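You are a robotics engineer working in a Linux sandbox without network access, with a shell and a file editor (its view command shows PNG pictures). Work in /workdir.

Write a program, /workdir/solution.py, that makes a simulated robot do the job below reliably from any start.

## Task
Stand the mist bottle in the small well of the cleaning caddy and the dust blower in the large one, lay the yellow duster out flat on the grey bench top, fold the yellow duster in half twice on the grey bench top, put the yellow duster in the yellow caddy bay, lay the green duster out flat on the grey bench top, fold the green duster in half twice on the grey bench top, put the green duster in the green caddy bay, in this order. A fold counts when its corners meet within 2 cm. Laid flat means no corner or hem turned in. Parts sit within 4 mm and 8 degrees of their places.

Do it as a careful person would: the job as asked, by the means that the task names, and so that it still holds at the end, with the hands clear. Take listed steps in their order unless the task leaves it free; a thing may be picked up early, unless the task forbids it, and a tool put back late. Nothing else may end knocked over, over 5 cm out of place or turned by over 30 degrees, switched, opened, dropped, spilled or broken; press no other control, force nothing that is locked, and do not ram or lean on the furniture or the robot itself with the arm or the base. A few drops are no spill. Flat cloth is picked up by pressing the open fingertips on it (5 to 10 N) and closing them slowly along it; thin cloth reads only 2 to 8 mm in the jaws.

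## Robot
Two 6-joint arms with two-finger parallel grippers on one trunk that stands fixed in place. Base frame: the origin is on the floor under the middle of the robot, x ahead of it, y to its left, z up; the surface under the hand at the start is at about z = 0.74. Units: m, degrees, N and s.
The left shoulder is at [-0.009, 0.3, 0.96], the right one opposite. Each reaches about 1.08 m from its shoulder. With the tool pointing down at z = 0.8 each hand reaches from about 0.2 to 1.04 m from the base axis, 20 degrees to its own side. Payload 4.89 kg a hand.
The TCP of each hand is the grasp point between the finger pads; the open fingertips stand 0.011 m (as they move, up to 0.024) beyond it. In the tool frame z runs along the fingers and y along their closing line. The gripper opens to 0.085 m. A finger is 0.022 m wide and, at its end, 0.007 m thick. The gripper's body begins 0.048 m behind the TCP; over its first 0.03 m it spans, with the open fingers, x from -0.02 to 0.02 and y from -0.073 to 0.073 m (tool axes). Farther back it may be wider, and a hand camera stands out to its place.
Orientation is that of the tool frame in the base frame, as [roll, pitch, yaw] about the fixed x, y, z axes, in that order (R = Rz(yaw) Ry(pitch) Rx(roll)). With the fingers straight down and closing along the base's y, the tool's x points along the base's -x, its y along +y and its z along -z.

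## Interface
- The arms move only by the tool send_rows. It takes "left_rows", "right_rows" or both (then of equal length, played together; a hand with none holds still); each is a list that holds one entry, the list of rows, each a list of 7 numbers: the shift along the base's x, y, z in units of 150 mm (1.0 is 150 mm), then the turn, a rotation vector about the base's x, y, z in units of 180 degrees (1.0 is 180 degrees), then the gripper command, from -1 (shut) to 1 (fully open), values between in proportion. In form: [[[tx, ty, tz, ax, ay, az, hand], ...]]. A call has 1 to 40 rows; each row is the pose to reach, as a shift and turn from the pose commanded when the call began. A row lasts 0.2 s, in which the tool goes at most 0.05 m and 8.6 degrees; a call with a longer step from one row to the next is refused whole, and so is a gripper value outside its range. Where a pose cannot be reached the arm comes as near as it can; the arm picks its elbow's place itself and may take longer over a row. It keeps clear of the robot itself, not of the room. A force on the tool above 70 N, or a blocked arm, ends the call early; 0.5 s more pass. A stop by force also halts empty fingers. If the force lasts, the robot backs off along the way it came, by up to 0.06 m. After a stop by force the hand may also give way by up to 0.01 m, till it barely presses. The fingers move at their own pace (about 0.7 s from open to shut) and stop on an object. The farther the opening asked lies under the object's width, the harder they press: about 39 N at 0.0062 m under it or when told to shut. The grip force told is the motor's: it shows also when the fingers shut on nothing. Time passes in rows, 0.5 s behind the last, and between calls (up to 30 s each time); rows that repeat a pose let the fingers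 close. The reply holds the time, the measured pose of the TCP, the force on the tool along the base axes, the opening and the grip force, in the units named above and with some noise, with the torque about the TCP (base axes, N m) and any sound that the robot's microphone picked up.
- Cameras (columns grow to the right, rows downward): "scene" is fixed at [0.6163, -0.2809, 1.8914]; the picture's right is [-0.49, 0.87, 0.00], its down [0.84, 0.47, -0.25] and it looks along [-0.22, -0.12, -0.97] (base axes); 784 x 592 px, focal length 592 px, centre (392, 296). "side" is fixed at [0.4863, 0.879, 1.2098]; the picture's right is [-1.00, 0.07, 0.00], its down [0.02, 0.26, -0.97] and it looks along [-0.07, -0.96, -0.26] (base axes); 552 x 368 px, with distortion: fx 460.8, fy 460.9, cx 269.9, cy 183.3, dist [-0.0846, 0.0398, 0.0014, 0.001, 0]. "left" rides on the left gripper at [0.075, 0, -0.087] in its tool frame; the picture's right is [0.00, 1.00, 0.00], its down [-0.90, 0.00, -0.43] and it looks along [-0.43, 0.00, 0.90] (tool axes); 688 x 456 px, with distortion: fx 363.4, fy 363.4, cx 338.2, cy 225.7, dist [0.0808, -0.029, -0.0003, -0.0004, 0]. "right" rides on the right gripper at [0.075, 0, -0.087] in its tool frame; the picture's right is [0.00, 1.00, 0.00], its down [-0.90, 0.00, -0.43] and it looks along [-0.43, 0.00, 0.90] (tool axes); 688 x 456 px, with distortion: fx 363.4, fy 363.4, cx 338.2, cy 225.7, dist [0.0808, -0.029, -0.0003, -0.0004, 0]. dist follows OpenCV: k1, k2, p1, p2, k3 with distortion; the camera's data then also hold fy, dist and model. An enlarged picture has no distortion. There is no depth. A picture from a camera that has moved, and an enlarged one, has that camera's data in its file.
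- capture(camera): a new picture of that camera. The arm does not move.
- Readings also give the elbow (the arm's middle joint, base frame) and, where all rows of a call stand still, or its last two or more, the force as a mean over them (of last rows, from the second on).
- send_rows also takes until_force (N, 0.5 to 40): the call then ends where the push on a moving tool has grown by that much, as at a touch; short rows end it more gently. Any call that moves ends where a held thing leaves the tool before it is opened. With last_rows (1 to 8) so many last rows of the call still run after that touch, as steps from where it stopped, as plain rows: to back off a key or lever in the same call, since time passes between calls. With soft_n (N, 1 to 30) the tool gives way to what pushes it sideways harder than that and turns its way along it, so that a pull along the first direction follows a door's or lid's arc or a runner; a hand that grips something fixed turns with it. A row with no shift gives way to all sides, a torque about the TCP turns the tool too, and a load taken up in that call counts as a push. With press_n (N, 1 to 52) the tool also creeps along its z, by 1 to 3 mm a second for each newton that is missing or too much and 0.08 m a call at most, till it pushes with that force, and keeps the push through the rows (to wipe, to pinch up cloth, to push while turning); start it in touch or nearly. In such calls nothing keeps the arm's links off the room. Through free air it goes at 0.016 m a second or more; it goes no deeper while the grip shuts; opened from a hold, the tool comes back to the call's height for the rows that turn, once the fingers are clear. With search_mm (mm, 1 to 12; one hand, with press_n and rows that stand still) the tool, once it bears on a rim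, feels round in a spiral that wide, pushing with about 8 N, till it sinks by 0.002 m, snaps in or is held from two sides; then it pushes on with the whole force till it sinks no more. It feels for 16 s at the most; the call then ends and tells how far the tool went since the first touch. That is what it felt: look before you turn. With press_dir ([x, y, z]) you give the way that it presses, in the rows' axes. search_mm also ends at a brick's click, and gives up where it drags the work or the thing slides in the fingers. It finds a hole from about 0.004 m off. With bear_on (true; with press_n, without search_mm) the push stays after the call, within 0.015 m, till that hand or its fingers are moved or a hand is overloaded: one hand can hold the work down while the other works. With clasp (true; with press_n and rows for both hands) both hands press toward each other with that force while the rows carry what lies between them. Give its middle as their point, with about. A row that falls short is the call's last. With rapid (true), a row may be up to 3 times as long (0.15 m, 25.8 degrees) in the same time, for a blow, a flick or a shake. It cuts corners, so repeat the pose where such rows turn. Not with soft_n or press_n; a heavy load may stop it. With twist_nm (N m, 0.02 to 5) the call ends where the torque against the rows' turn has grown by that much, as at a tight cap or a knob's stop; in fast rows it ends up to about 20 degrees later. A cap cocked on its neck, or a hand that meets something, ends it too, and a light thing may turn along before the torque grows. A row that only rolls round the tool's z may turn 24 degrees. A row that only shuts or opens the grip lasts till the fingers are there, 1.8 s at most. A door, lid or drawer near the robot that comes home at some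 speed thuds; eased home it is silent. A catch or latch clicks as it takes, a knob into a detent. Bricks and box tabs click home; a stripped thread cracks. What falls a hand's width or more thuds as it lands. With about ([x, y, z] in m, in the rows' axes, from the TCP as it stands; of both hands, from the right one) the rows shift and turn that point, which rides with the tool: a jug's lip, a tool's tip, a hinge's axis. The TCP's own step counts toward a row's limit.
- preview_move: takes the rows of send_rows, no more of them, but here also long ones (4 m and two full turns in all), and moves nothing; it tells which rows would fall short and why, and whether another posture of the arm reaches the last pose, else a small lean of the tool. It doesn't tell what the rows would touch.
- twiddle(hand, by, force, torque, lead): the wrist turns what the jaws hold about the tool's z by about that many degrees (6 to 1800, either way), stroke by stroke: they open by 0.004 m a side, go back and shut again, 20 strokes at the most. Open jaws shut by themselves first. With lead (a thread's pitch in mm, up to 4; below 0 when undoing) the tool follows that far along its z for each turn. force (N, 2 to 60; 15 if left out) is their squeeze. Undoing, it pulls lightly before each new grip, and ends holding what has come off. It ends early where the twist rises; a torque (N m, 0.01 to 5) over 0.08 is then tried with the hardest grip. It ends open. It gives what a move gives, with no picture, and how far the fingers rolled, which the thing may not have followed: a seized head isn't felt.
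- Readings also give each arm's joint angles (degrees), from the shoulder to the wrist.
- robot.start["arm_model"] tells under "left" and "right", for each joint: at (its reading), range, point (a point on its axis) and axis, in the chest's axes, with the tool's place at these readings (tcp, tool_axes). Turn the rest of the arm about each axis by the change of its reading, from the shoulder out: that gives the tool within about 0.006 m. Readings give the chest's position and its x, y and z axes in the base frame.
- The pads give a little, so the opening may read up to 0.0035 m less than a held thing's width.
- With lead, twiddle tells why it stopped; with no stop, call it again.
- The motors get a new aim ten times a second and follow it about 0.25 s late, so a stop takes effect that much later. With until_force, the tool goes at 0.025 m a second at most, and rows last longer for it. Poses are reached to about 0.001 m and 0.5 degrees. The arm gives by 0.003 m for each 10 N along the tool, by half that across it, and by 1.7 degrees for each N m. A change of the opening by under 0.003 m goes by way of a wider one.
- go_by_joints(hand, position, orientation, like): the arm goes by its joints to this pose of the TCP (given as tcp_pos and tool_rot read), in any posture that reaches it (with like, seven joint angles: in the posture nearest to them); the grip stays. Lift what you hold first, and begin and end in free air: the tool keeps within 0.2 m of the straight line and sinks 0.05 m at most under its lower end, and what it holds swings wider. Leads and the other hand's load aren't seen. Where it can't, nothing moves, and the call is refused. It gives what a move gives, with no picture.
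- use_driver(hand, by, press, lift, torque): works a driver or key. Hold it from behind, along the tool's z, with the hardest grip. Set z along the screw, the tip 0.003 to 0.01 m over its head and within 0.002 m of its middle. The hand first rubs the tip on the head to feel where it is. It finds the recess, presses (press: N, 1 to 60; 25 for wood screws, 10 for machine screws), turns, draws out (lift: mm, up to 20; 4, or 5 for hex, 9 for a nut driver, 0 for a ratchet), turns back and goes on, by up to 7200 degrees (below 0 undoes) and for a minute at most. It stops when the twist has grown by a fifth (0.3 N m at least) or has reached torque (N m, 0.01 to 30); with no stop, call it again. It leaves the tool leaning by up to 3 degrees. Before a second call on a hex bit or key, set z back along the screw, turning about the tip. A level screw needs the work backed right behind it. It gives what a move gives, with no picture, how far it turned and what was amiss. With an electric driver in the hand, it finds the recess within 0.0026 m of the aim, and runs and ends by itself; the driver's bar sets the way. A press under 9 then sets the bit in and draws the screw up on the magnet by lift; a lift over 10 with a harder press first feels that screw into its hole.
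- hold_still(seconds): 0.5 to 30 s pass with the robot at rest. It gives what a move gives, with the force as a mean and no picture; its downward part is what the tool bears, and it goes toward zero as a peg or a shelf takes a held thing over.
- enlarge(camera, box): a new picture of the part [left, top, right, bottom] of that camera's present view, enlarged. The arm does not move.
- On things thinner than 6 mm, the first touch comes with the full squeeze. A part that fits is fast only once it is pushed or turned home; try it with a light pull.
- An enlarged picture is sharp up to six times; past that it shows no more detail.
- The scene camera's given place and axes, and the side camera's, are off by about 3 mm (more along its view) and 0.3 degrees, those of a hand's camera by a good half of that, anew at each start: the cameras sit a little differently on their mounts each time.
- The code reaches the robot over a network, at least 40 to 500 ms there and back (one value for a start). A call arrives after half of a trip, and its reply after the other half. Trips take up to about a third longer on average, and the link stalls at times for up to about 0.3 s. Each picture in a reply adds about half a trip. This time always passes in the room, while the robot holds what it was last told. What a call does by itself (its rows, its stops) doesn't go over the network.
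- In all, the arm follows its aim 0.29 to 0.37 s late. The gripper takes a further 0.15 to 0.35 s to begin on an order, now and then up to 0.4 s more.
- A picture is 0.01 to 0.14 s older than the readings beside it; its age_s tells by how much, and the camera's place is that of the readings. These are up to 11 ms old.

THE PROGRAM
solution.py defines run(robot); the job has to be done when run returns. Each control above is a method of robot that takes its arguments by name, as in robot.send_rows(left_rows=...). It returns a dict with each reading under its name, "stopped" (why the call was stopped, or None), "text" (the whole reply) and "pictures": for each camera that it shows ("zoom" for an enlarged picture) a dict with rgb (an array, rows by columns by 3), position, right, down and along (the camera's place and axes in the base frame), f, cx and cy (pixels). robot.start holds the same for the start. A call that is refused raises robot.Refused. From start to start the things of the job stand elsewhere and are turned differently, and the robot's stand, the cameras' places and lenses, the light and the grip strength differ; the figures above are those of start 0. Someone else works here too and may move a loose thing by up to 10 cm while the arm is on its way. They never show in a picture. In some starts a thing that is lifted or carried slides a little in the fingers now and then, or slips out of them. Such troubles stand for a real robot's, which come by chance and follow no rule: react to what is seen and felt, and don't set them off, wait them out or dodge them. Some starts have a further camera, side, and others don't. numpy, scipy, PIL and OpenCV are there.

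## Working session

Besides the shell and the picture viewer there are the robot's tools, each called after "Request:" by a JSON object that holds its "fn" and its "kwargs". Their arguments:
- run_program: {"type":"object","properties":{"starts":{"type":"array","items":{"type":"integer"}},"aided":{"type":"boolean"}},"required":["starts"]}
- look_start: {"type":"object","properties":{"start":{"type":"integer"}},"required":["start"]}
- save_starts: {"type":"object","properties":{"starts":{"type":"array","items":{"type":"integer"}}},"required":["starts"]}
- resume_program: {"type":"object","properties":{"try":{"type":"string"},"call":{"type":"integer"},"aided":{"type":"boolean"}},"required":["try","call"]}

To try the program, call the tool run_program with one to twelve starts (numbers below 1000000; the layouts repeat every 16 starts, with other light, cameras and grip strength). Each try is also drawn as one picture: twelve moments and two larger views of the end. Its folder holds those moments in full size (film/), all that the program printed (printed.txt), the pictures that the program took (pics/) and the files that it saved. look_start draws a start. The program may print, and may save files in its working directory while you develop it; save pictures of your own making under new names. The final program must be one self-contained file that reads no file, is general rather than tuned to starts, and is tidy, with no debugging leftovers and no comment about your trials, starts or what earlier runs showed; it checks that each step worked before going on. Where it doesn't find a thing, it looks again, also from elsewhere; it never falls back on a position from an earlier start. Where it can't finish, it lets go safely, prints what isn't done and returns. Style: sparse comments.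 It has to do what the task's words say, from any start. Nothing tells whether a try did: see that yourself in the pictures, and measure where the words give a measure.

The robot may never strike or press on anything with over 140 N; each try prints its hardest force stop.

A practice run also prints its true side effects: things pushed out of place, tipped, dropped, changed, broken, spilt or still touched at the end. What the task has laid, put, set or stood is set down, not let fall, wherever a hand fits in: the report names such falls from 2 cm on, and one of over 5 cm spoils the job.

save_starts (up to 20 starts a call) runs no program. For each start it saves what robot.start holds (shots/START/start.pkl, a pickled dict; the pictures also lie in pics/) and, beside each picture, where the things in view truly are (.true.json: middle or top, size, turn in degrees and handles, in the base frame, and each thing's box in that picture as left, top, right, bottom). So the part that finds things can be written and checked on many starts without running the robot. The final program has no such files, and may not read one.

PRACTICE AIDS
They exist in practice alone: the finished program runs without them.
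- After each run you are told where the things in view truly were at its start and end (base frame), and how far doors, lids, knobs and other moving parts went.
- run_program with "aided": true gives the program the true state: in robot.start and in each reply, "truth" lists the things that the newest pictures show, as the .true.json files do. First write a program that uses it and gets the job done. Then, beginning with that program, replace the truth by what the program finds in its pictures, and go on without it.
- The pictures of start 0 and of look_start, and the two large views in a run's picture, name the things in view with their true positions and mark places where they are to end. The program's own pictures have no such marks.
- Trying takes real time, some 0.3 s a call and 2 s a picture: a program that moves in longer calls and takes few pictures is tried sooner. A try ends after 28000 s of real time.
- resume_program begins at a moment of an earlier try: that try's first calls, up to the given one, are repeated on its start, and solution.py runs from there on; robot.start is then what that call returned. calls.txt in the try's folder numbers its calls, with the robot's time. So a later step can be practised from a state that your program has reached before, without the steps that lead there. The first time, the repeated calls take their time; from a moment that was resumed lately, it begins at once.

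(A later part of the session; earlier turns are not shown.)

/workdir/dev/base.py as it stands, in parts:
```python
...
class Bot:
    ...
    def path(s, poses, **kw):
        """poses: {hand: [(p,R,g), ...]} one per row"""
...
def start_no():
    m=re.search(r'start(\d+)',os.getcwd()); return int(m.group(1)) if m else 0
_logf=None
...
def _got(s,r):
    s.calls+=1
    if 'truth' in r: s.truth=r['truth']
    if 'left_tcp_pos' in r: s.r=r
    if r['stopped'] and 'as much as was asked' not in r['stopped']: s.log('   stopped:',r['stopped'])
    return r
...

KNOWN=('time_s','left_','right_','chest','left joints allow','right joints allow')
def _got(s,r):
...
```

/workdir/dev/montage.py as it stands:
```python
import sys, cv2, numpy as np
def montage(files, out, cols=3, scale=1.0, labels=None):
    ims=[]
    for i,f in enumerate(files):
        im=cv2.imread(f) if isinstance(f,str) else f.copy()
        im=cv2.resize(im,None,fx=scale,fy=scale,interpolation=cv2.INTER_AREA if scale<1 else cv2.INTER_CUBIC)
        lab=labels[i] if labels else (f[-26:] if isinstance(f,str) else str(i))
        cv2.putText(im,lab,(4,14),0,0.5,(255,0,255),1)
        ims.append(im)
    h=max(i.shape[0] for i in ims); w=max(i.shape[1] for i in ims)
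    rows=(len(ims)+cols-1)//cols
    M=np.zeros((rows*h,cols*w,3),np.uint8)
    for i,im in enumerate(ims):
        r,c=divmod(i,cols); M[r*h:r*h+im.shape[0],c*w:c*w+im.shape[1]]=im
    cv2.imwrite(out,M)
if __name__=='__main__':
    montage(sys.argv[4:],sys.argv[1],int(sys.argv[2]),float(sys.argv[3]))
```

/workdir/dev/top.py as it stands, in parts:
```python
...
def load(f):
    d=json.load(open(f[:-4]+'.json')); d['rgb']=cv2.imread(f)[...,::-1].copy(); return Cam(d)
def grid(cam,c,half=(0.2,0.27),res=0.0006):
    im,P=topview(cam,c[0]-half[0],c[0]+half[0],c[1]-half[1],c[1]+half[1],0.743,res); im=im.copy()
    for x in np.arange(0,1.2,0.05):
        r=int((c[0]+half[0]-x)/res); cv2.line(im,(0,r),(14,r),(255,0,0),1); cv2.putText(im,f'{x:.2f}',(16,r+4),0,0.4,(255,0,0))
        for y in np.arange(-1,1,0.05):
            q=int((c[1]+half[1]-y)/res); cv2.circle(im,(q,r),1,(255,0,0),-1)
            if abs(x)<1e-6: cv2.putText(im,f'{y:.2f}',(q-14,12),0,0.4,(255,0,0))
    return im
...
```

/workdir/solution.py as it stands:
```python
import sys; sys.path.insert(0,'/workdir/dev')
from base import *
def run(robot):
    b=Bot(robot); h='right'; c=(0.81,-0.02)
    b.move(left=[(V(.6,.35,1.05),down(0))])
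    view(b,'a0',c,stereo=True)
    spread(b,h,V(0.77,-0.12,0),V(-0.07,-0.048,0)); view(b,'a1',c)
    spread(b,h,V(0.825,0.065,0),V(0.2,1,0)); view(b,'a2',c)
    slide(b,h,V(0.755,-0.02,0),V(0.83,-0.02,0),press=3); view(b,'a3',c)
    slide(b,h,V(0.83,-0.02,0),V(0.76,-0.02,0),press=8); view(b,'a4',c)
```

View /tmp/m.png

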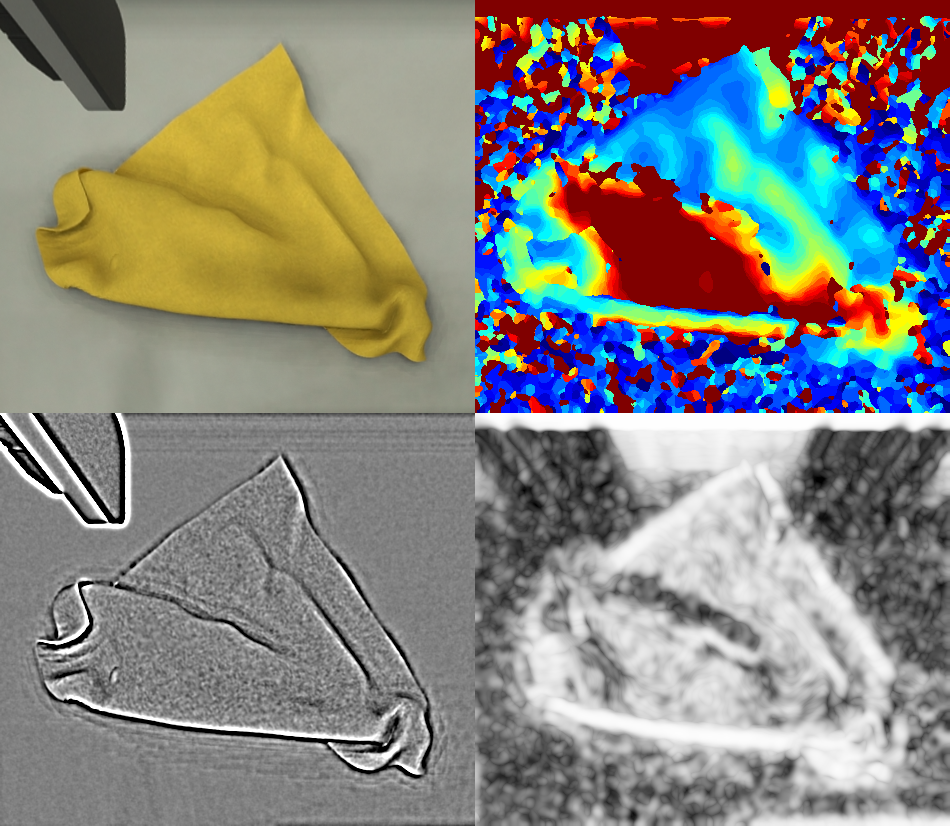

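```bash
cd /workdir; ls runs/008_start17 runs/009_start17; python3 dev/montage.py /tmp/m.png 4 0.7 runs/008_start17/[a-eg-z]*.png runs/009_start17/[a-eg-z]*.png; cat runs/008_start17/solution.py; cat runs/009_start17/solution.py
```

```text
runs/008_start17:
a.png
calls.txt
film
film.png
log.txt
pics
printed.txt
solution.py

runs/009_start17:
a0.png
a1.png
a2.png
a3.png
a4.png
calls.txt
film
film.png
log.txt
p1.png
p2.png
p3.png
p4.png
pics
printed.txt
solution.py
import sys; sys.path.insert(0,'/workdir/dev')
from base import *
def run(robot):
    b=Bot(robot)
    B=V(0.955,-0.055,0); C=V(0.70,-0.168,0); e=unit(B-C); n=V(-e[1],e[0],0)
    b.move(left=[(V(.7,.25,1.0),down(0)),(V(.85,.1,0.9),reach('left',V(.85,.1,0.9),0))],right=[(V(.74,-.17,0.9),down(0))])
    pinch(b,{'left':(B-e*0.032+n*0.013,-e),'right':(C+e*0.032+n*0.013,e)})
    b.see('right'); b.see('left')
    L,Rr=b.pos('left'),b.pos('right')
    b.move(left=[(L+V(0,0,.03),None)],right=[(Rr+V(0,0,.03),None)],speed=0.1)
    b.log(b.state('left'),b.state('right'))
    def both(x,z,y=-0.12,d=0.17):
        return {h:(V(x,y+SIDE[h]*d/2,z),reach(h,V(x,y+SIDE[h]*d/2,z),0)) for h in SIDE}
    b.move(**both(0.8,1.08),speed=0.15); b.log(b.state('left'),b.state('right'))
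    b.see('side'); b.see('right'); b.see('scene')
    for d in (0.18,0.19,0.2,0.21,0.22,0.23):
        b.move(**both(0.8,1.08,d=d),hold=3); b.log(d,b.r['left_mean force'],b.r['right_mean force'])
        if abs(b.r['left_mean force'][1])>1: break
    b.see('right'); b.see('scene')
    b.move(**both(0.94,1.05,d=d))
    b.move(**both(0.94,1.02,d=d))
    b.move(**both(0.70,0.78,d=d),speed=0.15)
    b.move(**both(0.67,0.768,d=d),speed=0.1)
    b.see('right'); b.see('left')
    b.path({h:[(b.pos(h),b.rot(h),-1)]*2 for h in SIDE},press_n=3)
    b.path({h:[(b.pos(h)+V(0,SIDE[h]*0.025*i/4,0),b.rot(h),G(0.05*i/4)) for i in range(1,5)] for h in SIDE},press_n=3)
    b.log(b.state('left'),b.state('right'))
    b.move(**{h:[(b.pos(h)+V(0,0,.08),None)] for h in SIDE})
    b.move(left=[(V(.6,.3,1.05),down(0))])
    view(b,'a',(0.8,-0.12))
import sys; sys.path.insert(0,'/workdir/dev')
from base import *
def run(robot):
    b=Bot(robot); h='right'
    B=V(0.955,-0.055,0); C=V(0.70,-0.168,0); e=unit(B-C); A=V(0.85,0.07,0); f=unit(B-A)
    b.move(left=[(V(.6,.3,1.05),down(0))])
    c=V(0.915,-0.045,0); out=unit(e+f)
    im,P=close_look(b,h,c,'a0')
    def cycle(k,p,d,w,rev):
        pinch(b,{h:(p,d)},w=w); q=b.pos(h)
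        save(f'p{k}.png',b.see(h).rgb)
        b.move(right=[(q+V(0,0,0.04),None),(q+V(0,0,0.002),None)],speed=0.1); b.log(b.state(h))
        if rev: unpinch(b,{h:d},w=w)
        else:
            b.move(right=[(q+V(0,0,0.005),None)]); b.jaws(h,0.04)
        im,P=close_look(b,h,c,f'a{k}'); return tip_of(im,P,out)
    B=cycle(1,B-f*0.032-e*0.013,-f,0.05,True)
    B=cycle(2,B-f*0.012-e*0.015,-f,0.05,True)
    B=cycle(3,B-out*0.022,-out,0.05,True)
    B=cycle(4,B-f*0.032-e*0.013,-f,0.05,False)
```

View /tmp/m.png

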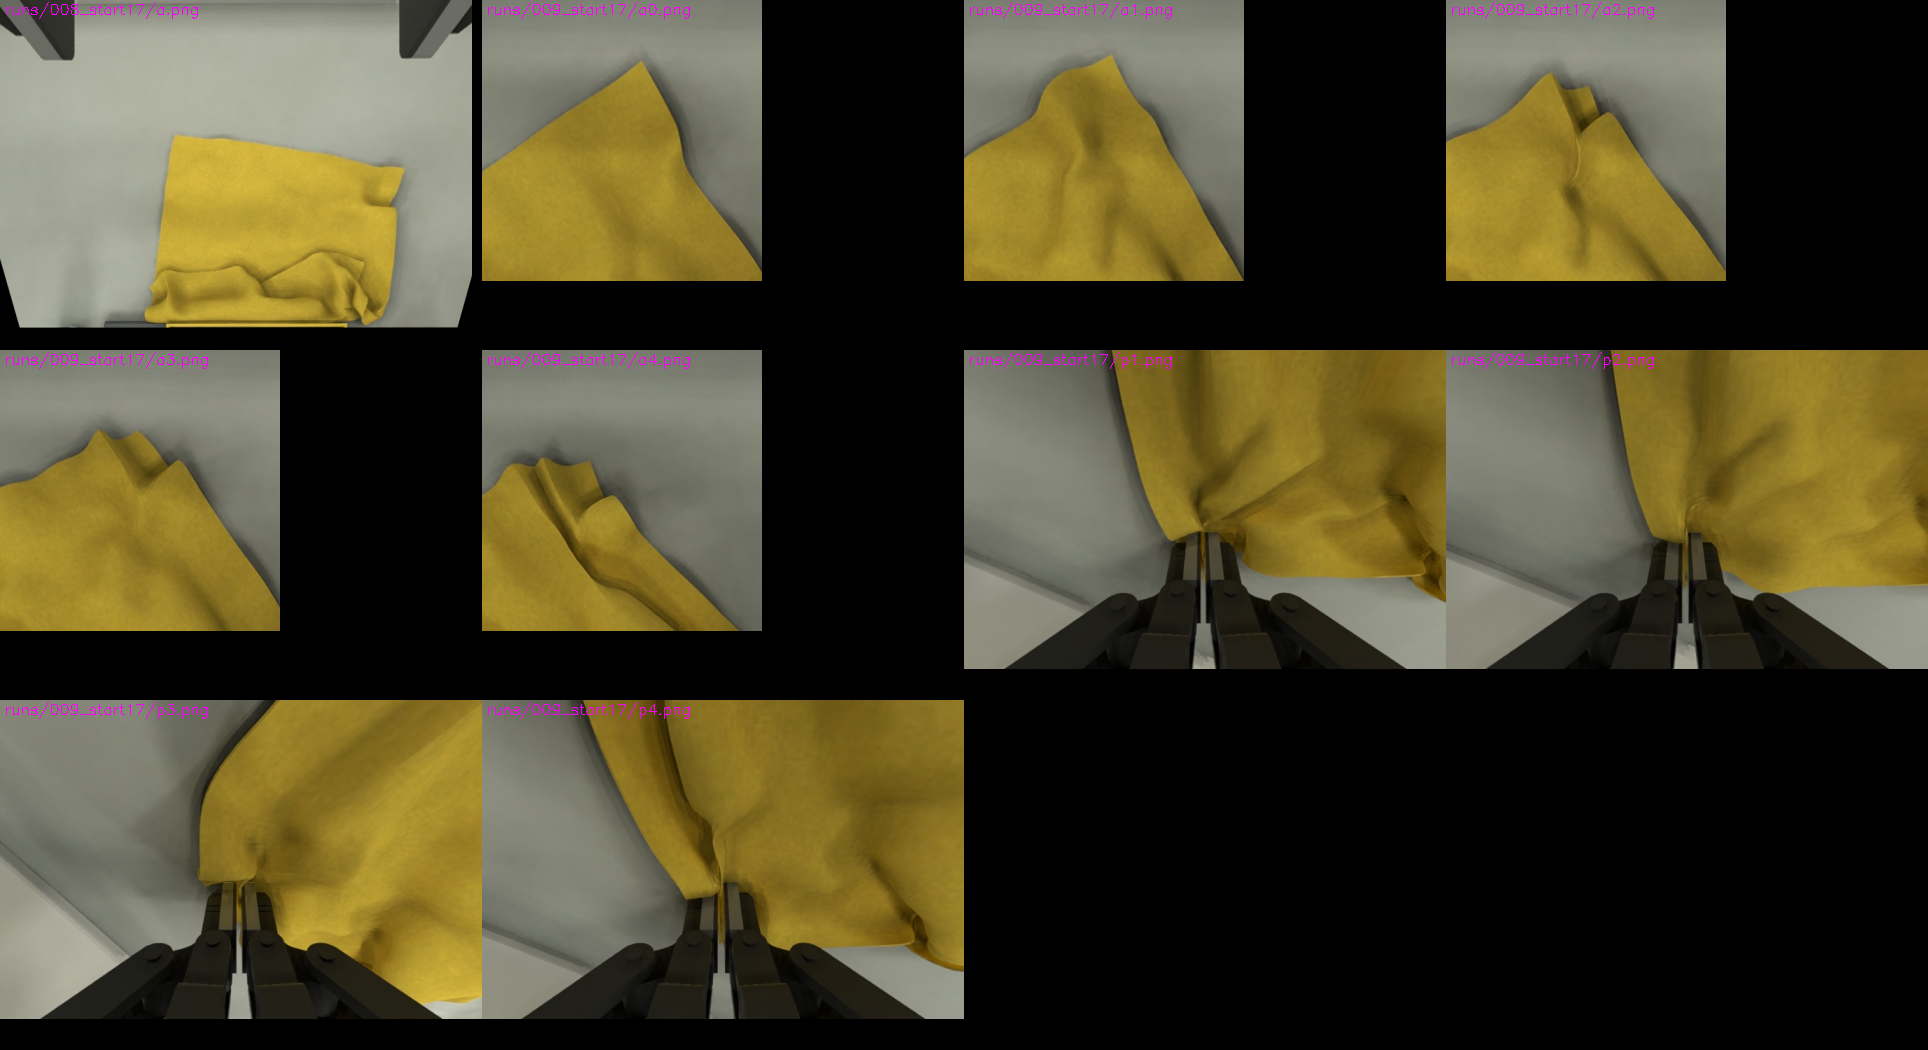

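```bash
cd /workdir; cat start0/pics/000_right.json; echo; cat runs/010_start17/pics/062_zoom.json; echo; cat runs/010_start17/calls.txt | sed -n 50,70p | cut -c1-200; python3 - <<'E'
import pickle
d=pickle.load(open('shots/0/start.pkl','rb'))
print(d.keys()); print(d['text'][:3000])
E
```

```text
{"position": [0.3485, -0.5855, 1.1118], "right": [-0.0015, 1.0, -0.0026], "down": [0.9021, 0.0025, 0.4316], "along": [0.4316, -0.0017, -0.9021], "f": 363.4, "cx": 338.2, "cy": 225.7, "fy": 363.4, "dist": [0.0808, -0.029, -0.0003, -0.0004, 0], "model": "radial", "age_s": 0.028}
{"position": [0.6554, -0.0917, 1.1059], "right": [0.0012, 1.0, 0.0002], "down": [0.9032, -0.0013, 0.4293], "along": [0.4293, -0.0005, -0.9032], "f": 533.5, "cx": 253.6, "cy": 248.8, "age_s": 0.04}
50 102.4 s capture
51 102.6 s enlarge
52 102.8 s enlarge
53 105.4 s send_rows
54 106.8 s send_rows
55 110.0 s send_rows
56 112.8 s send_rows
57 112.9 s capture
58 113.1 s enlarge
59 115.8 s send_rows
60 117.2 s send_rows
61 120.5 s send_rows
62 123.3 s send_rows
63 123.4 s capture
64 123.6 s enlarge
65 127.4 s send_rows
66 128.8 s send_rows
67 131.2 s send_rows
68 135.1 s send_rows
69 135.2 s capture
70 135.3 s enlarge
dict_keys(['stopped', 'text', 'time_s', 'left_tcp_pos', 'left_tool_rot', 'left_force', 'left_moment', 'left_grip_width', 'left_finger_force', 'left_joint angles', 'left_elbow', 'right_tcp_pos', 'right_tool_rot', 'right_force', 'right_moment', 'right_grip_width', 'right_finger_force', 'right_joint angles', 'right_elbow', 'chest position', 'chest axes', 'pictures', 'arm_model'])
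time_s: 0.0
left_tcp_pos: [0.56, -0.022, 1.0163]
left_tool_rot: [180.0, 0.0, 180.0]
left_force: [-0.5, -0.5, 0.8]
left_moment: [0.02, -0.05, 0.0]
left_grip_width: 0.0854
left_finger_force: 0.0
left_joint angles: [29.9, 23.9, 0.0, 79.4, 103.3, 90.0, 29.9]
left_elbow: [0.2056, 0.3288, 1.3473]
right_tcp_pos: [0.4234, -0.5857, 1.0244]
right_tool_rot: [-179.9, 0.0, -179.9]
right_force: [0.3, 0.3, 0.0]
right_moment: [-0.03, -0.01, -0.02]
right_grip_width: 0.0852
right_finger_force: 0.0
right_joint angles: [-44.1, -13.8, 0.0, 119.6, 105.8, 90.1, -44.2]
right_elbow: [-0.007, -0.3419, 1.3729]
chest position: [0.0001, 0.0, 0.9599]
chest axes: [[1.0, 0.0004, 0.0], [-0.0004, 1.0, 0.0], [0.0, 0.0, 1.0]]
```

```bash
cd /workdir; cat > dev/lib.py <<'E'
import numpy as np
import cv2
from scipy.spatial.transform import Rotation as Rot

TOP = 0.74
FELT = TOP + 0.0025
SIDE = {'left': 1.0, 'right': -1.0}
OTHER = {'left': 'right', 'right': 'left'}
UP = np.array([0.0, 0.0, 1.0])
XY = np.array([1.0, 1.0, 0.0])
SHUT = -1.0


def vec(*a):
    return np.array(a, float)


def at(p, z):
    return vec(p[0], p[1], z)


def norm(v):
    return float(np.linalg.norm(v))


def unit(v):
    return np.asarray(v, float) / max(norm(v), 1e-9)


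def heading(d):
    return float(np.degrees(np.arctan2(d[1], d[0])))


def way(deg):
    return vec(np.cos(np.radians(deg)), np.sin(np.radians(deg)), 0)


def wrap(deg, period=360.0):
    return (deg + period / 2) % period - period / 2


def turn(axis, deg):
    return Rot.from_rotvec(unit(axis) * np.radians(deg)).as_matrix()


def down(yaw=0.0, lean=0.0, toward=None):
    """Tool pointing down, its fingertips leaning toward a heading (by default away from its camera)."""
    R = turn(UP, yaw) @ np.diag([-1.0, 1.0, -1.0])
    return turn(way((yaw if toward is None else toward) - 90), lean) @ R


def jaw(opening):
    return float(np.clip(opening / 0.0425 - 1, -1, 1))


def tip(opening):
    """How far the fingertips stand beyond the TCP."""
    return 0.024 - 0.057 * (1 - np.sqrt(1 - (opening / 0.114 - 0.105) ** 2))


def stretch(hand, p, R):
    """Distance from shoulder to wrist, and the last joint's angle."""
    m = vec(1, -SIDE[hand], 1)
    z = R[:, 2] * m
    c = (p - 0.242 * R[:, 2]) * m - vec(0.06, -0.42, 0.96)
    pan = np.arctan2(c[1], c[0]) - np.arcsin(min(1, 0.134 / np.hypot(c[0], c[1])))
    u = way(np.degrees(pan))
    w = unit(np.cross(z, np.cross(UP, u)))
    q = c - 0.1 * w
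    x = R[:, 0] * m
    return np.hypot(q @ u, q[2]), np.degrees(np.arctan2(np.cross(-w, x) @ z, -w @ x))


def outward(hand, p):
    return heading(p[:2] - vec(0.06, 0.42 * SIDE[hand]))


def reaching(hand, p, R, limit=0.8):
    """R, leaned away from the shoulder as far as it takes to reach p."""
    axis = way(outward(hand, p) - 90)
    for lean in range(0, 62, 2):
        S = turn(axis, lean) @ R
        if stretch(hand, p, S)[0] < limit:
            break
    return S


def level(hand, p, yaw, limit=0.805):
    """A tool orientation that reaches p with both fingertips at one height, or None."""
    for lean in sorted(range(-36, 37, 2), key=abs):
        if stretch(hand, p, down(yaw, lean))[0] < limit:
            return down(yaw, lean)
    return None


def touching(p, R, opening, z=FELT):
    """The TCP's place when the fingertips stand on height z round p."""
    return at(p, z + 0.011 * abs(R[2, 0])) - R[:, 2] * tip(opening)


class Picture:
    def __init__(self, data):
        self.data = data
        self.rgb = data['rgb']
        self.pos = np.array(data['position'], float)
        self.axes = np.array([data['right'], data['down'], data['along']], float)
        self.f = vec(data['f'], data.get('fy', data['f']))
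        self.centre = vec(data['cx'], data['cy'])
        self.dist = np.array(data.get('dist', np.zeros(5)), float)

    def project(self, points):
        q = (np.asarray(points) - self.pos) @ self.axes.T
        n = np.clip(q[..., :2] / np.maximum(q[..., 2:], 1e-3), -1.4, 1.4)
        if self.dist.any():
            k1, k2, p1, p2, _ = self.dist
            x, y = n[..., 0], n[..., 1]
            r2 = x * x + y * y
            k = 1 + k1 * r2 + k2 * r2 * r2
            n = np.stack([x * k + 2 * p1 * x * y + p2 * (r2 + 2 * x * x),
                          y * k + p1 * (r2 + 2 * y * y) + 2 * p2 * x * y], -1)
        return n * self.f + self.centre

    def ray(self, uv):
        uv = np.asarray(uv, float)
        K = np.array([[self.f[0], 0, self.centre[0]], [0, self.f[1], self.centre[1]], [0, 0, 1]])
        n = cv2.undistortPoints(uv.reshape(-1, 1, 2), K, self.dist).reshape(-1, 2)
        return (np.c_[n, np.ones(len(n))] @ self.axes).reshape(uv.shape[:-1] + (3,))

    def onto(self, uv, z):
        d = self.ray(uv)
        return self.pos + d * ((z - self.pos[2]) / d[..., 2])[..., None]

    def sample(self, points):
        uv = self.project(points).astype(np.float32)
        return cv2.remap(self.rgb, uv[..., 0], uv[..., 1], cv2.INTER_LINEAR)


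class Grid:
    """A level raster seen from above: rows run toward -x, columns toward -y."""

    def __init__(self, low, high, res):
        self.res, self.high = res, vec(high[0], high[1])
        self.shape = tuple(np.ceil((self.high - np.asarray(low)[:2]) / res).astype(int))

    def points(self, z):
        r, c = np.indices(self.shape, np.float32)
        return np.stack([self.high[0] - r * self.res, self.high[1] - c * self.res, np.full_like(r, z)], -1)

    def cell(self, p):
        """Column and row."""
        return ((self.high - np.asarray(p)[..., :2]) / self.res)[..., ::-1]

    def place(self, cell):
        return self.high - np.asarray(cell, float)[..., ::-1] * self.res


def blur(image, sigma):
    return cv2.GaussianBlur(image, (0, 0), sigma)


def disc(radius):
    return cv2.getStructuringElement(cv2.MORPH_ELLIPSE, (2 * int(radius) + 1,) * 2)


def largest(mask):
    n, labels, stats, _ = cv2.connectedComponentsWithStats(mask.astype(np.uint8))
    return labels == 1 + np.argmax(stats[1:, 4]) if n > 1 else mask.astype(bool)


HUES = {'yellow': (15, 34, 120), 'green': (46, 82, 70)}


def coloured(rgb, colour):
    low, high, least = HUES[colour]
    h, s, v = cv2.split(cv2.cvtColor(rgb, cv2.COLOR_RGB2HSV))
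    return (h >= low) & (h <= high) & (s > least) & (v > 20)


def grain(rgb):
    g = np.log(cv2.cvtColor(rgb, cv2.COLOR_RGB2GRAY).astype(np.float32) + 4)
    g = blur(g, 0.7) - blur(g, 2.5)
    return g / (np.sqrt(blur(g * g, 2.5)) + 0.002)


class Relief:
    """A duster's outline and heights over the bench, from two pictures taken side by side."""

    def __init__(self, a, b, grid, colour, tallest=0.07):
        self.grid = grid
        plane = grid.points(TOP)
        first, second = a.sample(plane), b.sample(plane)
        seen = cv2.morphologyEx(coloured(first, colour).astype(np.uint8), cv2.MORPH_OPEN, disc(2))
        seen = largest(cv2.morphologyEx(seen, cv2.MORPH_OPEN, disc(0.004 / grid.res)))
        seen = coloured(first, colour) & (cv2.dilate(seen.astype(np.uint8), disc(0.004 / grid.res)) > 0)
        A, B = grain(first), grain(second)
        base, above = a.pos[1] - b.pos[1], a.pos[2] - TOP
        shifts = np.arange(-3, abs(base) * tallest / (above - tallest) / grid.res + 1).astype(int)
        power = blur(A * A, 4), blur(B * B, 4)
        score = []
        for s in shifts * int(np.sign(base)):
            score.append(blur(A * np.roll(B, s, 1), 4) / np.sqrt(power[0] * np.roll(power[1], s, 1) + 1e-6))
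        score = np.array(score)
        k = np.clip(score.argmax(0), 1, len(shifts) - 2)
        lo, mid, hi = (np.take_along_axis(score, (k + i)[None], 0)[0] for i in (-1, 0, 1))
        shift = (shifts[k] + np.clip((lo - hi) / np.minimum(2 * (lo + hi - 2 * mid), -1e-6), -1, 1)) * grid.res
        height = cv2.medianBlur((above * shift / (abs(base) + shift)).astype(np.float32), 5)
        sure = seen & (mid > 0.4)
        if sure.any():
            from scipy import ndimage
            height = height[tuple(ndimage.distance_transform_edt(~sure, return_distances=False, return_indices=True))]
        self.rgb, self.mask, self.height, self.sure = first, seen, height, sure
        self.points = plane + (a.pos - plane) * (height / above)[..., None]
        self.score = mid


class Arms:
    def __init__(self, robot):
        self.robot, self.now = robot, robot.start
        self.grip = {h: SHUT if self.now[h + '_finger_force'] > 5 else jaw(self.width(h)) for h in SIDE}
        self.mount = {}

    def pos(self, hand):
        return np.array(self.now[hand + '_tcp_pos'])

    def rot(self, hand):
        return Rot.from_euler('xyz', self.now[hand + '_tool_rot'], degrees=True).as_matrix()

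    def width(self, hand):
        return self.now[hand + '_grip_width']

    def force(self, hand):
        return np.array(self.now.get(hand + '_mean force', self.now[hand + '_force']))

    def note(self, reply):
        if 'left_tcp_pos' in reply:
            self.now = reply
        return reply

    def play(self, poses, **options):
        """Send one row for each (place, orientation, grip) of each hand; tell why it stopped, if it did."""
        base = {h: (self.pos(h), self.rot(h)) for h in poses}
        for i in range(0, len(next(iter(poses.values()))), 40):
            rows = {}
            for h, all_poses in poses.items():
                part, (p0, R0) = all_poses[i:i + 40], base[h]
                rows[h + '_rows'] = [[[*map(float, (p - p0) / 0.15),
                                       *map(float, Rot.from_matrix(R @ R0.T).as_rotvec() / np.pi), float(g)]
                                      for p, R, g in part]]
                base[h], self.grip[h] = part[-1][:2], part[-1][2]
            stopped = self.note(self.robot.send_rows(**rows, **options))['stopped']
            if stopped:
                return stopped
        return None

    def move(self, ways, speed=0.23, hold=0, **options):
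        """Take each hand through its waypoints (place, orientation, grip); None or no entry keeps a value."""
        now = {h: (self.pos(h), self.rot(h), self.grip[h]) for h in ways}
        poses = {h: [] for h in ways}
        for k in range(max(map(len, ways.values()))):
            goal, spin, n = {}, {}, 1
            for h, points in ways.items():
                asked = (*points[k], None, None)[:3] if k < len(points) else (None,) * 3
                goal[h] = tuple(old if new is None else new for new, old in zip(asked, now[h]))
                spin[h] = Rot.from_matrix(goal[h][1] @ now[h][1].T).as_rotvec()
                n = max(n, norm(goal[h][0] - now[h][0]) / (0.2 * speed), np.degrees(norm(spin[h])) / 8)
            for h in ways:
                (p, R, g), (q, _, e) = now[h], goal[h]
                for f in np.linspace(0, 1, int(np.ceil(n)) + 1)[1:]:
                    poses[h].append((p + f * (q - p), Rot.from_rotvec(f * spin[h]).as_matrix() @ R, g + f * (e - g)))
            now = goal
        return self.play({h: rows + rows[-1:] * hold for h, rows in poses.items()}, **options)

    def see(self, camera):
        picture = Picture(self.note(self.robot.capture(camera=camera))['pictures'][camera])
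        if camera in SIDE:
            self.mount[camera] = picture, self.pos(camera), self.rot(camera)
        return picture

    def expect(self, hand):
        """The hand's camera as it now stands, without taking a picture."""
        if hand not in self.mount:
            self.see(hand)
        old, p, R = self.mount[hand]
        move = self.rot(hand) @ R.T
        view = Picture(old.data)
        view.pos, view.axes = self.pos(hand) + move @ (old.pos - p), old.axes @ move.T
        return view

    def zoom(self, hand, points):
        """An enlarged picture that holds these points."""
        view = self.expect(hand)
        size = vec(*view.rgb.shape[1::-1])
        uv = np.clip(view.project(points), 0, size)
        half = size * np.clip(max(np.ptp(uv, axis=0) / size), 1 / 6, 1) / 2
        middle = np.clip((uv.min(0) + uv.max(0)) / 2, half, size - half)
        box = [int(round(x)) for x in (*(middle - half), *(middle + half))]
        return Picture(self.note(self.robot.enlarge(camera=hand, box=box))['pictures']['zoom'])
E
cat > dev/dbg.py <<'E'
import sys,os,re,time,json,pickle
sys.path.insert(0,'/workdir/dev')
from lib import *
import lib
_f=None; T0=time.time(); CALLS=[0]; NOW=[0.0]
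def start_no():
    m=re.search(r'start(\d+)',os.getcwd()); return int(m.group(1)) if m else 0
def fmt(x):
    if isinstance(x,np.ndarray): return np.array2string(x,precision=3,suppress_small=True,separator=',').replace(' ','').replace('\n','')
    if isinstance(x,(float,np.floating)): return f'{x:.4g}'
    if isinstance(x,(list,tuple)): return '('+' '.join(map(fmt,x))+')'
    if isinstance(x,dict): return '{'+' '.join(f'{k}:{fmt(v)}' for k,v in x.items())+'}'
    return str(x)
def log(*a):
    global _f
    if _f is None: _f=open('log.txt','a')
    print(f'[{NOW[0]:.0f}|{time.time()-T0:.0f}|c{CALLS[0]}]',*map(fmt,a),file=_f,flush=True)
KNOWN=('time_s','left_','right_','chest','left joints allow','right joints allow')
TRUTH=[None]
def note(self,r):
    CALLS[0]+=1
    if 'truth' in r: TRUTH[0]=r['truth']
    if 'left_tcp_pos' in r:
        self.now=r; NOW[0]=r['time_s']
        for l in r['text'].split('\n'):
            if not l.startswith(KNOWN) and 'as much as was asked' not in l and l.strip(): log('   note:',l[:200])
    return r
lib.Arms.note=note
def thing(name,truth=None):
    return next((t for t in (truth or TRUTH[0] or []) if t['name']==name),None)
def state(a,h):
    r=a.now; return f"{h} {r[h+'_tcp_pos']} {r[h+'_tool_rot']} F{r.get(h+'_mean force',r[h+'_force'])} w={r[h+'_grip_width']} ff={r[h+'_finger_force']}"
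def save(name,rgb): cv2.imwrite(name,rgb[...,::-1])
def load(f):
    d=json.load(open(f[:-4]+'.json')); d['rgb']=cv2.imread(f)[...,::-1].copy(); return Picture(d)
def draw(r,marks=(),top=0.03,ticks=True):
    col=cv2.applyColorMap(np.clip(r.height/top*255,0,255).astype(np.uint8),cv2.COLORMAP_TURBO)[...,::-1].copy()
    col[~r.sure]=col[~r.sure]//2; col[~r.mask]=0
    im=r.rgb.copy(); g=r.grid
    if ticks:
        for x in np.arange(0,1.2,0.05):
            for y in np.arange(-1,1,0.05):
                u=g.cell(vec(x,y)).astype(int); cv2.circle(im,tuple(map(int,u)),1,(255,0,0),-1)
                if abs(x)<1e-6: cv2.putText(im,f'{y:.2f}',(int(u[0])-14,12),0,0.35,(255,0,0))
                if abs(y)<1e-6: cv2.putText(im,f'{x:.2f}',(2,int(u[1])+4),0,0.35,(255,0,0))
    for m in marks:
        if m[0]=='o': cv2.circle(im,tuple(map(int,g.cell(m[1]))),5,m[2],1)
        if m[0]=='l': cv2.line(im,tuple(map(int,g.cell(m[1]))),tuple(map(int,g.cell(m[2]))),m[3],2)
        if m[0]=='t': cv2.putText(im,m[2],tuple(map(int,g.cell(m[1]))),0,0.45,(0,0,255),1)
    return np.hstack([im,col])
E
cat > dev/stereo_t.py <<'E'
from dbg import *
a=load('runs/010_start17/pics/062_zoom.png'); b=load('runs/010_start17/pics/066_zoom.png')
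t=time.process_time()
r=Relief(a,b,Grid((0.66,-0.21),(0.99,0.17),0.0008),'yellow',0.06); print(time.process_time()-t)
r2=Relief(b,a,Grid((0.66,-0.21),(0.99,0.17),0.0008),'yellow',0.06)
save('/tmp/m.png',np.vstack([draw(r),draw(r2)])); print(np.percentile(r.height[r.sure],[1,5,25,50,75,99]))
E
python3 dev/stereo_t.py
```

```text
0.5165649430000001
[0.00298842 0.00378964 0.00652449 0.0139974  0.03005518 0.04152173]
```

View /tmp/m.png

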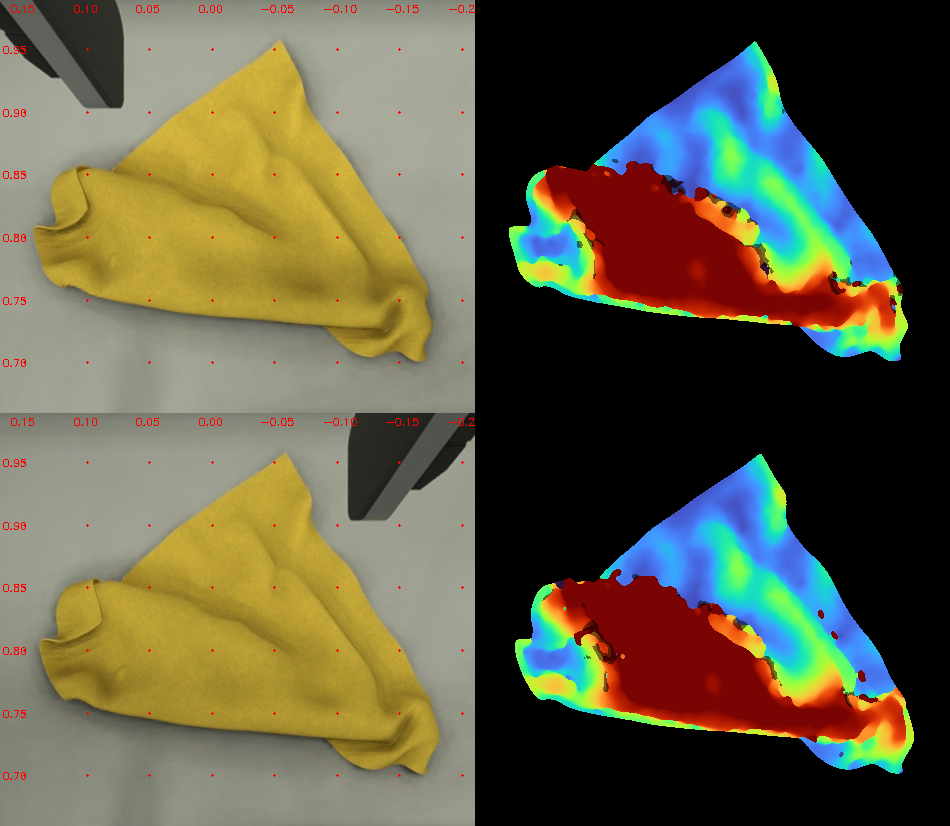

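```bash
cd /workdir; cat > dev/cloth.py <<'E'
from dbg import *

class Work:
    def __init__(self, robot, cx=0.598):
        self.a = Arms(robot)
        self.near, self.wall = cx + 0.035, cx + 0.39
        self.mid = -0.05
        self.n = 0

    def rise(self, hand, z):
        p = self.a.pos(hand)
        p = at(p, max(p[2], z))
        return p, reaching(hand, p, self.a.rot(hand), 0.812)

    def park(self, hand):
        return [self.rise(hand, 0.84), (vec(0.62, self.mid + 0.36 * SIDE[hand], 1.02), down(), 1.0)]

    def look(self, colour, y=None, half=0.24, name=None):
        a = self.a
        y = self.mid if y is None else y
        hand = 'right' if y < 0.03 else 'left'
        spots = [vec(self.near + 0.085, y + s * 0.06 * SIDE[hand], 1.125) for s in (1, -1)]
        R = reaching(hand, spots[0], down())
        grid = Grid((self.near - 0.02, y - half), (self.wall, y + half), 0.0008)
        frame = [vec(x, y + s * half, TOP) for x in (self.near, self.wall - 0.02) for s in (-0.85, 0.85)]
        a.move({hand: [self.rise(hand, 0.84), (spots[0], R, 1.0)], OTHER[hand]: self.park(OTHER[hand])}, hold=2)
        first = a.zoom(hand, frame)
        a.move({hand: [(spots[1], R)]}, hold=2)
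        r = Relief(first, a.zoom(hand, frame), grid, colour)
        self.n += 1
        self.name = f'L{self.n:02d}{name or ""}.png'
        save(self.name, draw(r))
        t = thing(colour + ' duster')
        log('look', self.name, 'area', r.mask.sum() * grid.res ** 2, t and (t['corners'], t['top_z']))
        return r

    def pinch(self, spec, opening=0.05, press=7, n=10, z=FELT, tall=0.06):
        """spec: {hand: (middle of the open jaws, way to the finger that stays)}"""
        a, poses = self.a, {}
        for h, (p, d) in spec.items():
            R = level(h, at(p, z + 0.02), wrap(heading(d) - 90, 180))
            poses[h] = touching(p, R, opening, z), R, jaw(opening)
        a.move({h: [self.rise(h, 0.86), (t + UP * tall, R, g), (t + UP * 0.008,)] for h, (t, R, g) in poses.items()})
        a.play({h: [pose] * 3 for h, pose in poses.items()}, press_n=press)
        for h in spec: log('pressed', state(a, h))
        a.play({h: [(a.pos(h) + unit(spec[h][1]) * opening / 2 * f, a.rot(h), jaw(opening * (1 - f)))
                    for f in np.linspace(0, 1, n + 1)[1:]] for h in spec}, press_n=press)
        for h in spec: log('pinched', state(a, h))
        weak = [h for h in spec if a.now[h + '_finger_force'] < 25]
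        if weak:
            a.play({h: [(a.pos(h), a.rot(h), g) for g in (jaw(max(0.0032, a.width(h) + 0.0005)), SHUT)] for h in weak})
            for h in weak: log('tightened', state(a, h))

    def unpinch(self, ways, opening=0.05, press=4, n=8, more=0.0):
        a = self.a
        a.play({h: [(a.pos(h), a.rot(h), SHUT)] * 3 for h in ways}, press_n=press)
        for h in ways: log('down', state(a, h))
        a.play({h: [(a.pos(h) - unit(d) * opening / 2 * f - a.rot(h)[:, 2] * (tip(opening * f) - tip(0)), a.rot(h), jaw(opening * f))
                    for f in np.linspace(0, 1, n + 1)[1:]] for h, d in ways.items()}, press_n=press)
        for h in ways: log('unpinched', state(a, h))

    def stroke(self, pinner, pin, start, end, press=3, hold=10, lean=20):
        a, h = self.a, OTHER[pinner]
        d = heading(end - start)
        Rp = reaching(pinner, at(pin, 0.76), down(wrap(d - 90, 180), lean, d))
        Rs = reaching(h, at(end, 0.76), down(wrap(d - 90, 180), lean, d + 180))
        tp, ts = touching(pin, Rp, 0), touching(start, Rs, 0)
        a.move({pinner: [self.rise(pinner, 0.8), (tp + UP * 0.04, Rp, SHUT), (tp + UP * 0.006,)],
                h: [self.rise(h, 0.8), (ts + UP * 0.04, Rs, SHUT), (ts + UP * 0.006,)]})
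        a.play({pinner: [(tp, Rp, SHUT)] * 3}, press_n=hold, press_dir=[0, 0, -1], bear_on=True); log('pin', state(a, pinner))
        a.play({h: [(ts, Rs, SHUT)] * 3}, press_n=press, press_dir=[0, 0, -1]); log('press', state(a, h))
        a.move({h: [(a.pos(h) + (end - start) * XY,)]}, speed=0.06, press_n=press, press_dir=[0, 0, -1])
        log('stroked', state(a, h), state(a, pinner))
E
cat > solution.py <<'E'
import sys; sys.path.insert(0,'/workdir/dev')
from cloth import *
def run(robot):
    v=int(open('/workdir/dev/counter').read()); open('/workdir/dev/counter','w').write(str(v+1))
    w=Work(robot); a=w.a
    B=vec(0.955,-0.055,0); C=vec(0.70,-0.168,0); e=unit(B-C); n=vec(-e[1],e[0],0)
    a.move({'left':[(vec(.7,.25,1.0),down(0))],'right':[(vec(.74,-.17,0.9),down(0))]})
    if v%2==0:
        spec={'left':(B-e*0.032+n*0.011,-e),'right':(C+e*0.032+n*0.013,e)}
    else:
        spec={'left':(B+unit(n-e)*0.04,unit(n-e)),'right':(C+e*0.032+n*0.013,e)}
    w.pinch(spec)
    R0={h:a.rot(h) for h in SIDE}; P={h:a.pos(h)+a.rot(h)[:,2]*tip(0) for h in SIDE}
    spin=90-heading(P['left']-P['right']); d=norm(P['left']-P['right']); log('spin',spin,'d',d)
    yaw={h:wrap(heading(spec[h][1])-90,180)+spin for h in SIDE}
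    ways={h:turn(UP,spin)@spec[h][1] for h in SIDE}
    def both(x,z,d,lean=0,flat=False):
        out={}
        for h in SIDE:
            q=vec(x,w.mid+SIDE[h]*d/2,z)
            R=level(h,q+UP*0.02,yaw[h]) if flat else reaching(h,q+UP*0.02,down(yaw[h]))
            out[h]=[(q-R[:,2]*tip(0),R)]
        return out
    a.move({h:[(a.pos(h)+UP*0.04,)] for h in SIDE},speed=0.12)
    a.move(both(0.8,1.06,d)); log(state(a,'left'),state(a,'right'))
    for d in np.arange(d+0.005,0.25,0.008):
        a.move(both(0.8,1.06,d),hold=2); f=(a.force('right')-a.force('left'))[1]/2; log(d,f)
        if abs(f)>1.2: break
    d-=0.005
    a.move(both(w.near+0.02,1.06,d)); a.see('side'); a.see('left')
    for x,z in ((0.07,1.0),(0.14,0.92),(0.22,0.83),(0.28,0.77)):
        a.move(both(w.near+x,z,d),speed=0.15); a.see('side')
    a.move(both(w.near+0.31,0.75,d,flat=True),speed=0.1); a.see('side'); a.see('left'); a.see('right')
    a.move(both(w.near+0.315,FELT+0.003,d,flat=True),speed=0.1)
    w.unpinch(ways)
    r=w.look('yellow')
    m=w.mid; x=w.near+0.30
    w.stroke('left',vec(x,m+0.03,0),vec(x,m-0.05,0),vec(x+0.01,m-0.16,0))
    w.stroke('right',vec(x,m-0.03,0),vec(x,m+0.05,0),vec(x+0.01,m+0.16,0))
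    r=w.look('yellow')
E
echo 0 > dev/counter
```

```text
(no output)
```

Request:
{"fn": "resume_program", "kwargs": {"try": "005_start17", "call": 40, "aided": true}}

```text
start 17: the program ran to its end; ended at 156 s after 42 calls; force stops 0; side effects: none; picture: runs/011_start17/film.png
truly, at the start (base frame, m): mist bottle middle [0.609, 0.066, 0.796], turned -149.0 degrees; dust blower middle [0.565, -0.307, 0.799], turned -22.0 degrees; yellow duster middle [0.36, -0.687, 0.765]; grey bench top top [0.598, -0.177, 0.74], turned -90.0 degrees; yellow caddy bay top [0.535, -0.142, 0.744], turned -90.0 degrees; green duster middle [0.517, -0.659, 0.762]; green caddy bay top [0.342, -0.142, 0.744], turned -90.0 degrees; cloth tub middle [0.446, -0.666, 0.765], turned -80.0 degrees; cleaning caddy middle [0.438, -0.105, 0.753], turned -90.0 degrees
truly, at the end (base frame, m): mist bottle middle [0.609, 0.066, 0.796], turned -149.0 degrees; dust blower middle [0.565, -0.307, 0.799], turned -22.0 degrees; yellow duster middle [0.851, -0.072, 0.746]; grey bench top top [0.598, -0.177, 0.74], turned -90.0 degrees; green duster middle [0.516, -0.66, 0.761]; green caddy bay top [0.342, -0.142, 0.744], turned -90.0 degrees; teal t-shirt middle [0.557, 0.375, 0.774]; wash basket middle [0.46, 0.382, 0.775], turned -90.0 degrees; teal t-shirt middle [0.363, 0.39, 0.774]
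```

```bash
cd /workdir; cat runs/011_start17/log.txt | cut -c1-260; python3 dev/montage.py /tmp/m.png 1 1 runs/011_start17/L*.png;  python3 dev/montage.py /tmp/n.png 4 0.7 $(ls runs/011_start17/pics/*{side,left,right}.png | grep -v /000| sort)
```

```text
[101|7|c3] pressed left [0.9197, -0.0514, 0.764] [179.6, 24.0, 113.8] F[-0.71, 0.55, 5.44] w=0.051 ff=1.3
[101|7|c3] pressed right [0.7244, -0.1423, 0.7618] [180.0, 0.5, 114.0] F[-1.81, -0.06, 9.99] w=0.0509 ff=3.5
[104|15|c4] pinched left [0.8975, -0.0601, 0.7677] [179.4, 24.2, 113.8] F[1.1, 0.9, 7.2] w=0.005 ff=5.3
[104|15|c4] pinched right [0.7462, -0.1326, 0.7656] [179.8, 0.5, 114.1] F[-1.1, -0.8, 8.2] w=0.0047 ff=6.7
[106|21|c5] tightened left [0.8977, -0.0593, 0.7684] [179.3, 24.1, 113.6] F[-0.26, -0.28, 2.25] w=0.0022 ff=44.0
[106|21|c5] tightened right [0.7464, -0.1326, 0.7665] [179.8, 0.5, 114.2] F[0.45, 0.13, 1.29] w=0.0032 ff=43.8
[106|21|c5] spin 67.38 d 0.1683
[110|33|c7] left [0.8001, 0.034, 1.0828] [-178.2, 3.7, -178.9] F[-0.5, -0.2, -0.1] w=0.0022 ff=43.9 right [0.8008, -0.1325, 1.0836] [-179.6, -0.3, -179.3] F[0.4, 1.4, -1.0] w=0.0032 ff=43.6
[112|36|c8] 0.1733 3.975
[124|82|c25] down left [0.9427, 0.034, 0.7683] [179.7, 16.1, -178.8] F[-0.23, -2.32, 3.39] w=0.0022 ff=43.8
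[124|82|c25] down right [0.9448, -0.1342, 0.7663] [-180.0, 5.7, -178.8] F[-0.59, 1.99, 1.37] w=0.0032 ff=44.0
[127|89|c26] unpinched left [0.9428, 0.0594, 0.7643] [-179.8, 16.3, -178.5] F[-1.0, -1.5, 3.1] w=0.05 ff=0.9
[127|89|c26] unpinched right [0.9468, -0.1588, 0.7623] [179.7, 5.8, -178.9] F[-0.3, 0.2, 3.7] w=0.0505 ff=0.5
[132|97|c30] look L01.png area 0.06037 (((0.701 0.058 0.741) (0.784 -0.19 0.742) (0.97 -0.191 0.747) (0.964 0.071 0.741)) 0.781)
[138|104|c32] pin left [0.9299, -0.0108, 0.7653] [-155.4, 6.9, -174.6] F[-1.54, -0.22, 11.66] w=0.0 ff=35.1
[140|107|c33] press right [0.9343, -0.1079, 0.765] [160.0, 0.1, -175.0] F[-0.55, 0.15, 4.68] w=0.0 ff=31.4
[142|114|c34] stroked right [0.9437, -0.2178, 0.7652] [160.5, 0.6, -175.2] F[-0.4, -0.2, 0.0] w=0.0 ff=31.8 left [0.9301, -0.0114, 0.7655] [-155.5, 6.9, -174.5] F[-1.6, -1.0, 11.0] w=0.0 ff=35.1
[146|120|c36] pin right [0.9328, -0.0879, 0.7649] [159.6, 0.1, 174.8] F[-1.54, 0.13, 11.32] w=0.0 ff=31.8
[147|123|c37] press left [0.9315, 0.0086, 0.7652] [-159.2, 3.8, 174.4] F[-0.64, 0.67, 3.52] w=0.0 ff=35.6
[150|129|c38] stroked left [0.9418, 0.1189, 0.7643] [-159.2, 3.8, 174.5] F[-0.2, 1.0, 0.3] w=0.0 ff=35.5 right [0.9328, -0.0877, 0.7649] [159.6, 0.1, 174.8] F[-1.2, 0.8, 9.6] w=0.0 ff=32.0
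[156|136|c42] look L02.png area 0.06846 (((0.695 0.043 0.741) (0.79 -0.224 0.743) (0.993 -0.191 0.749) (0.972 0.086 0.741)) 0.774)
```

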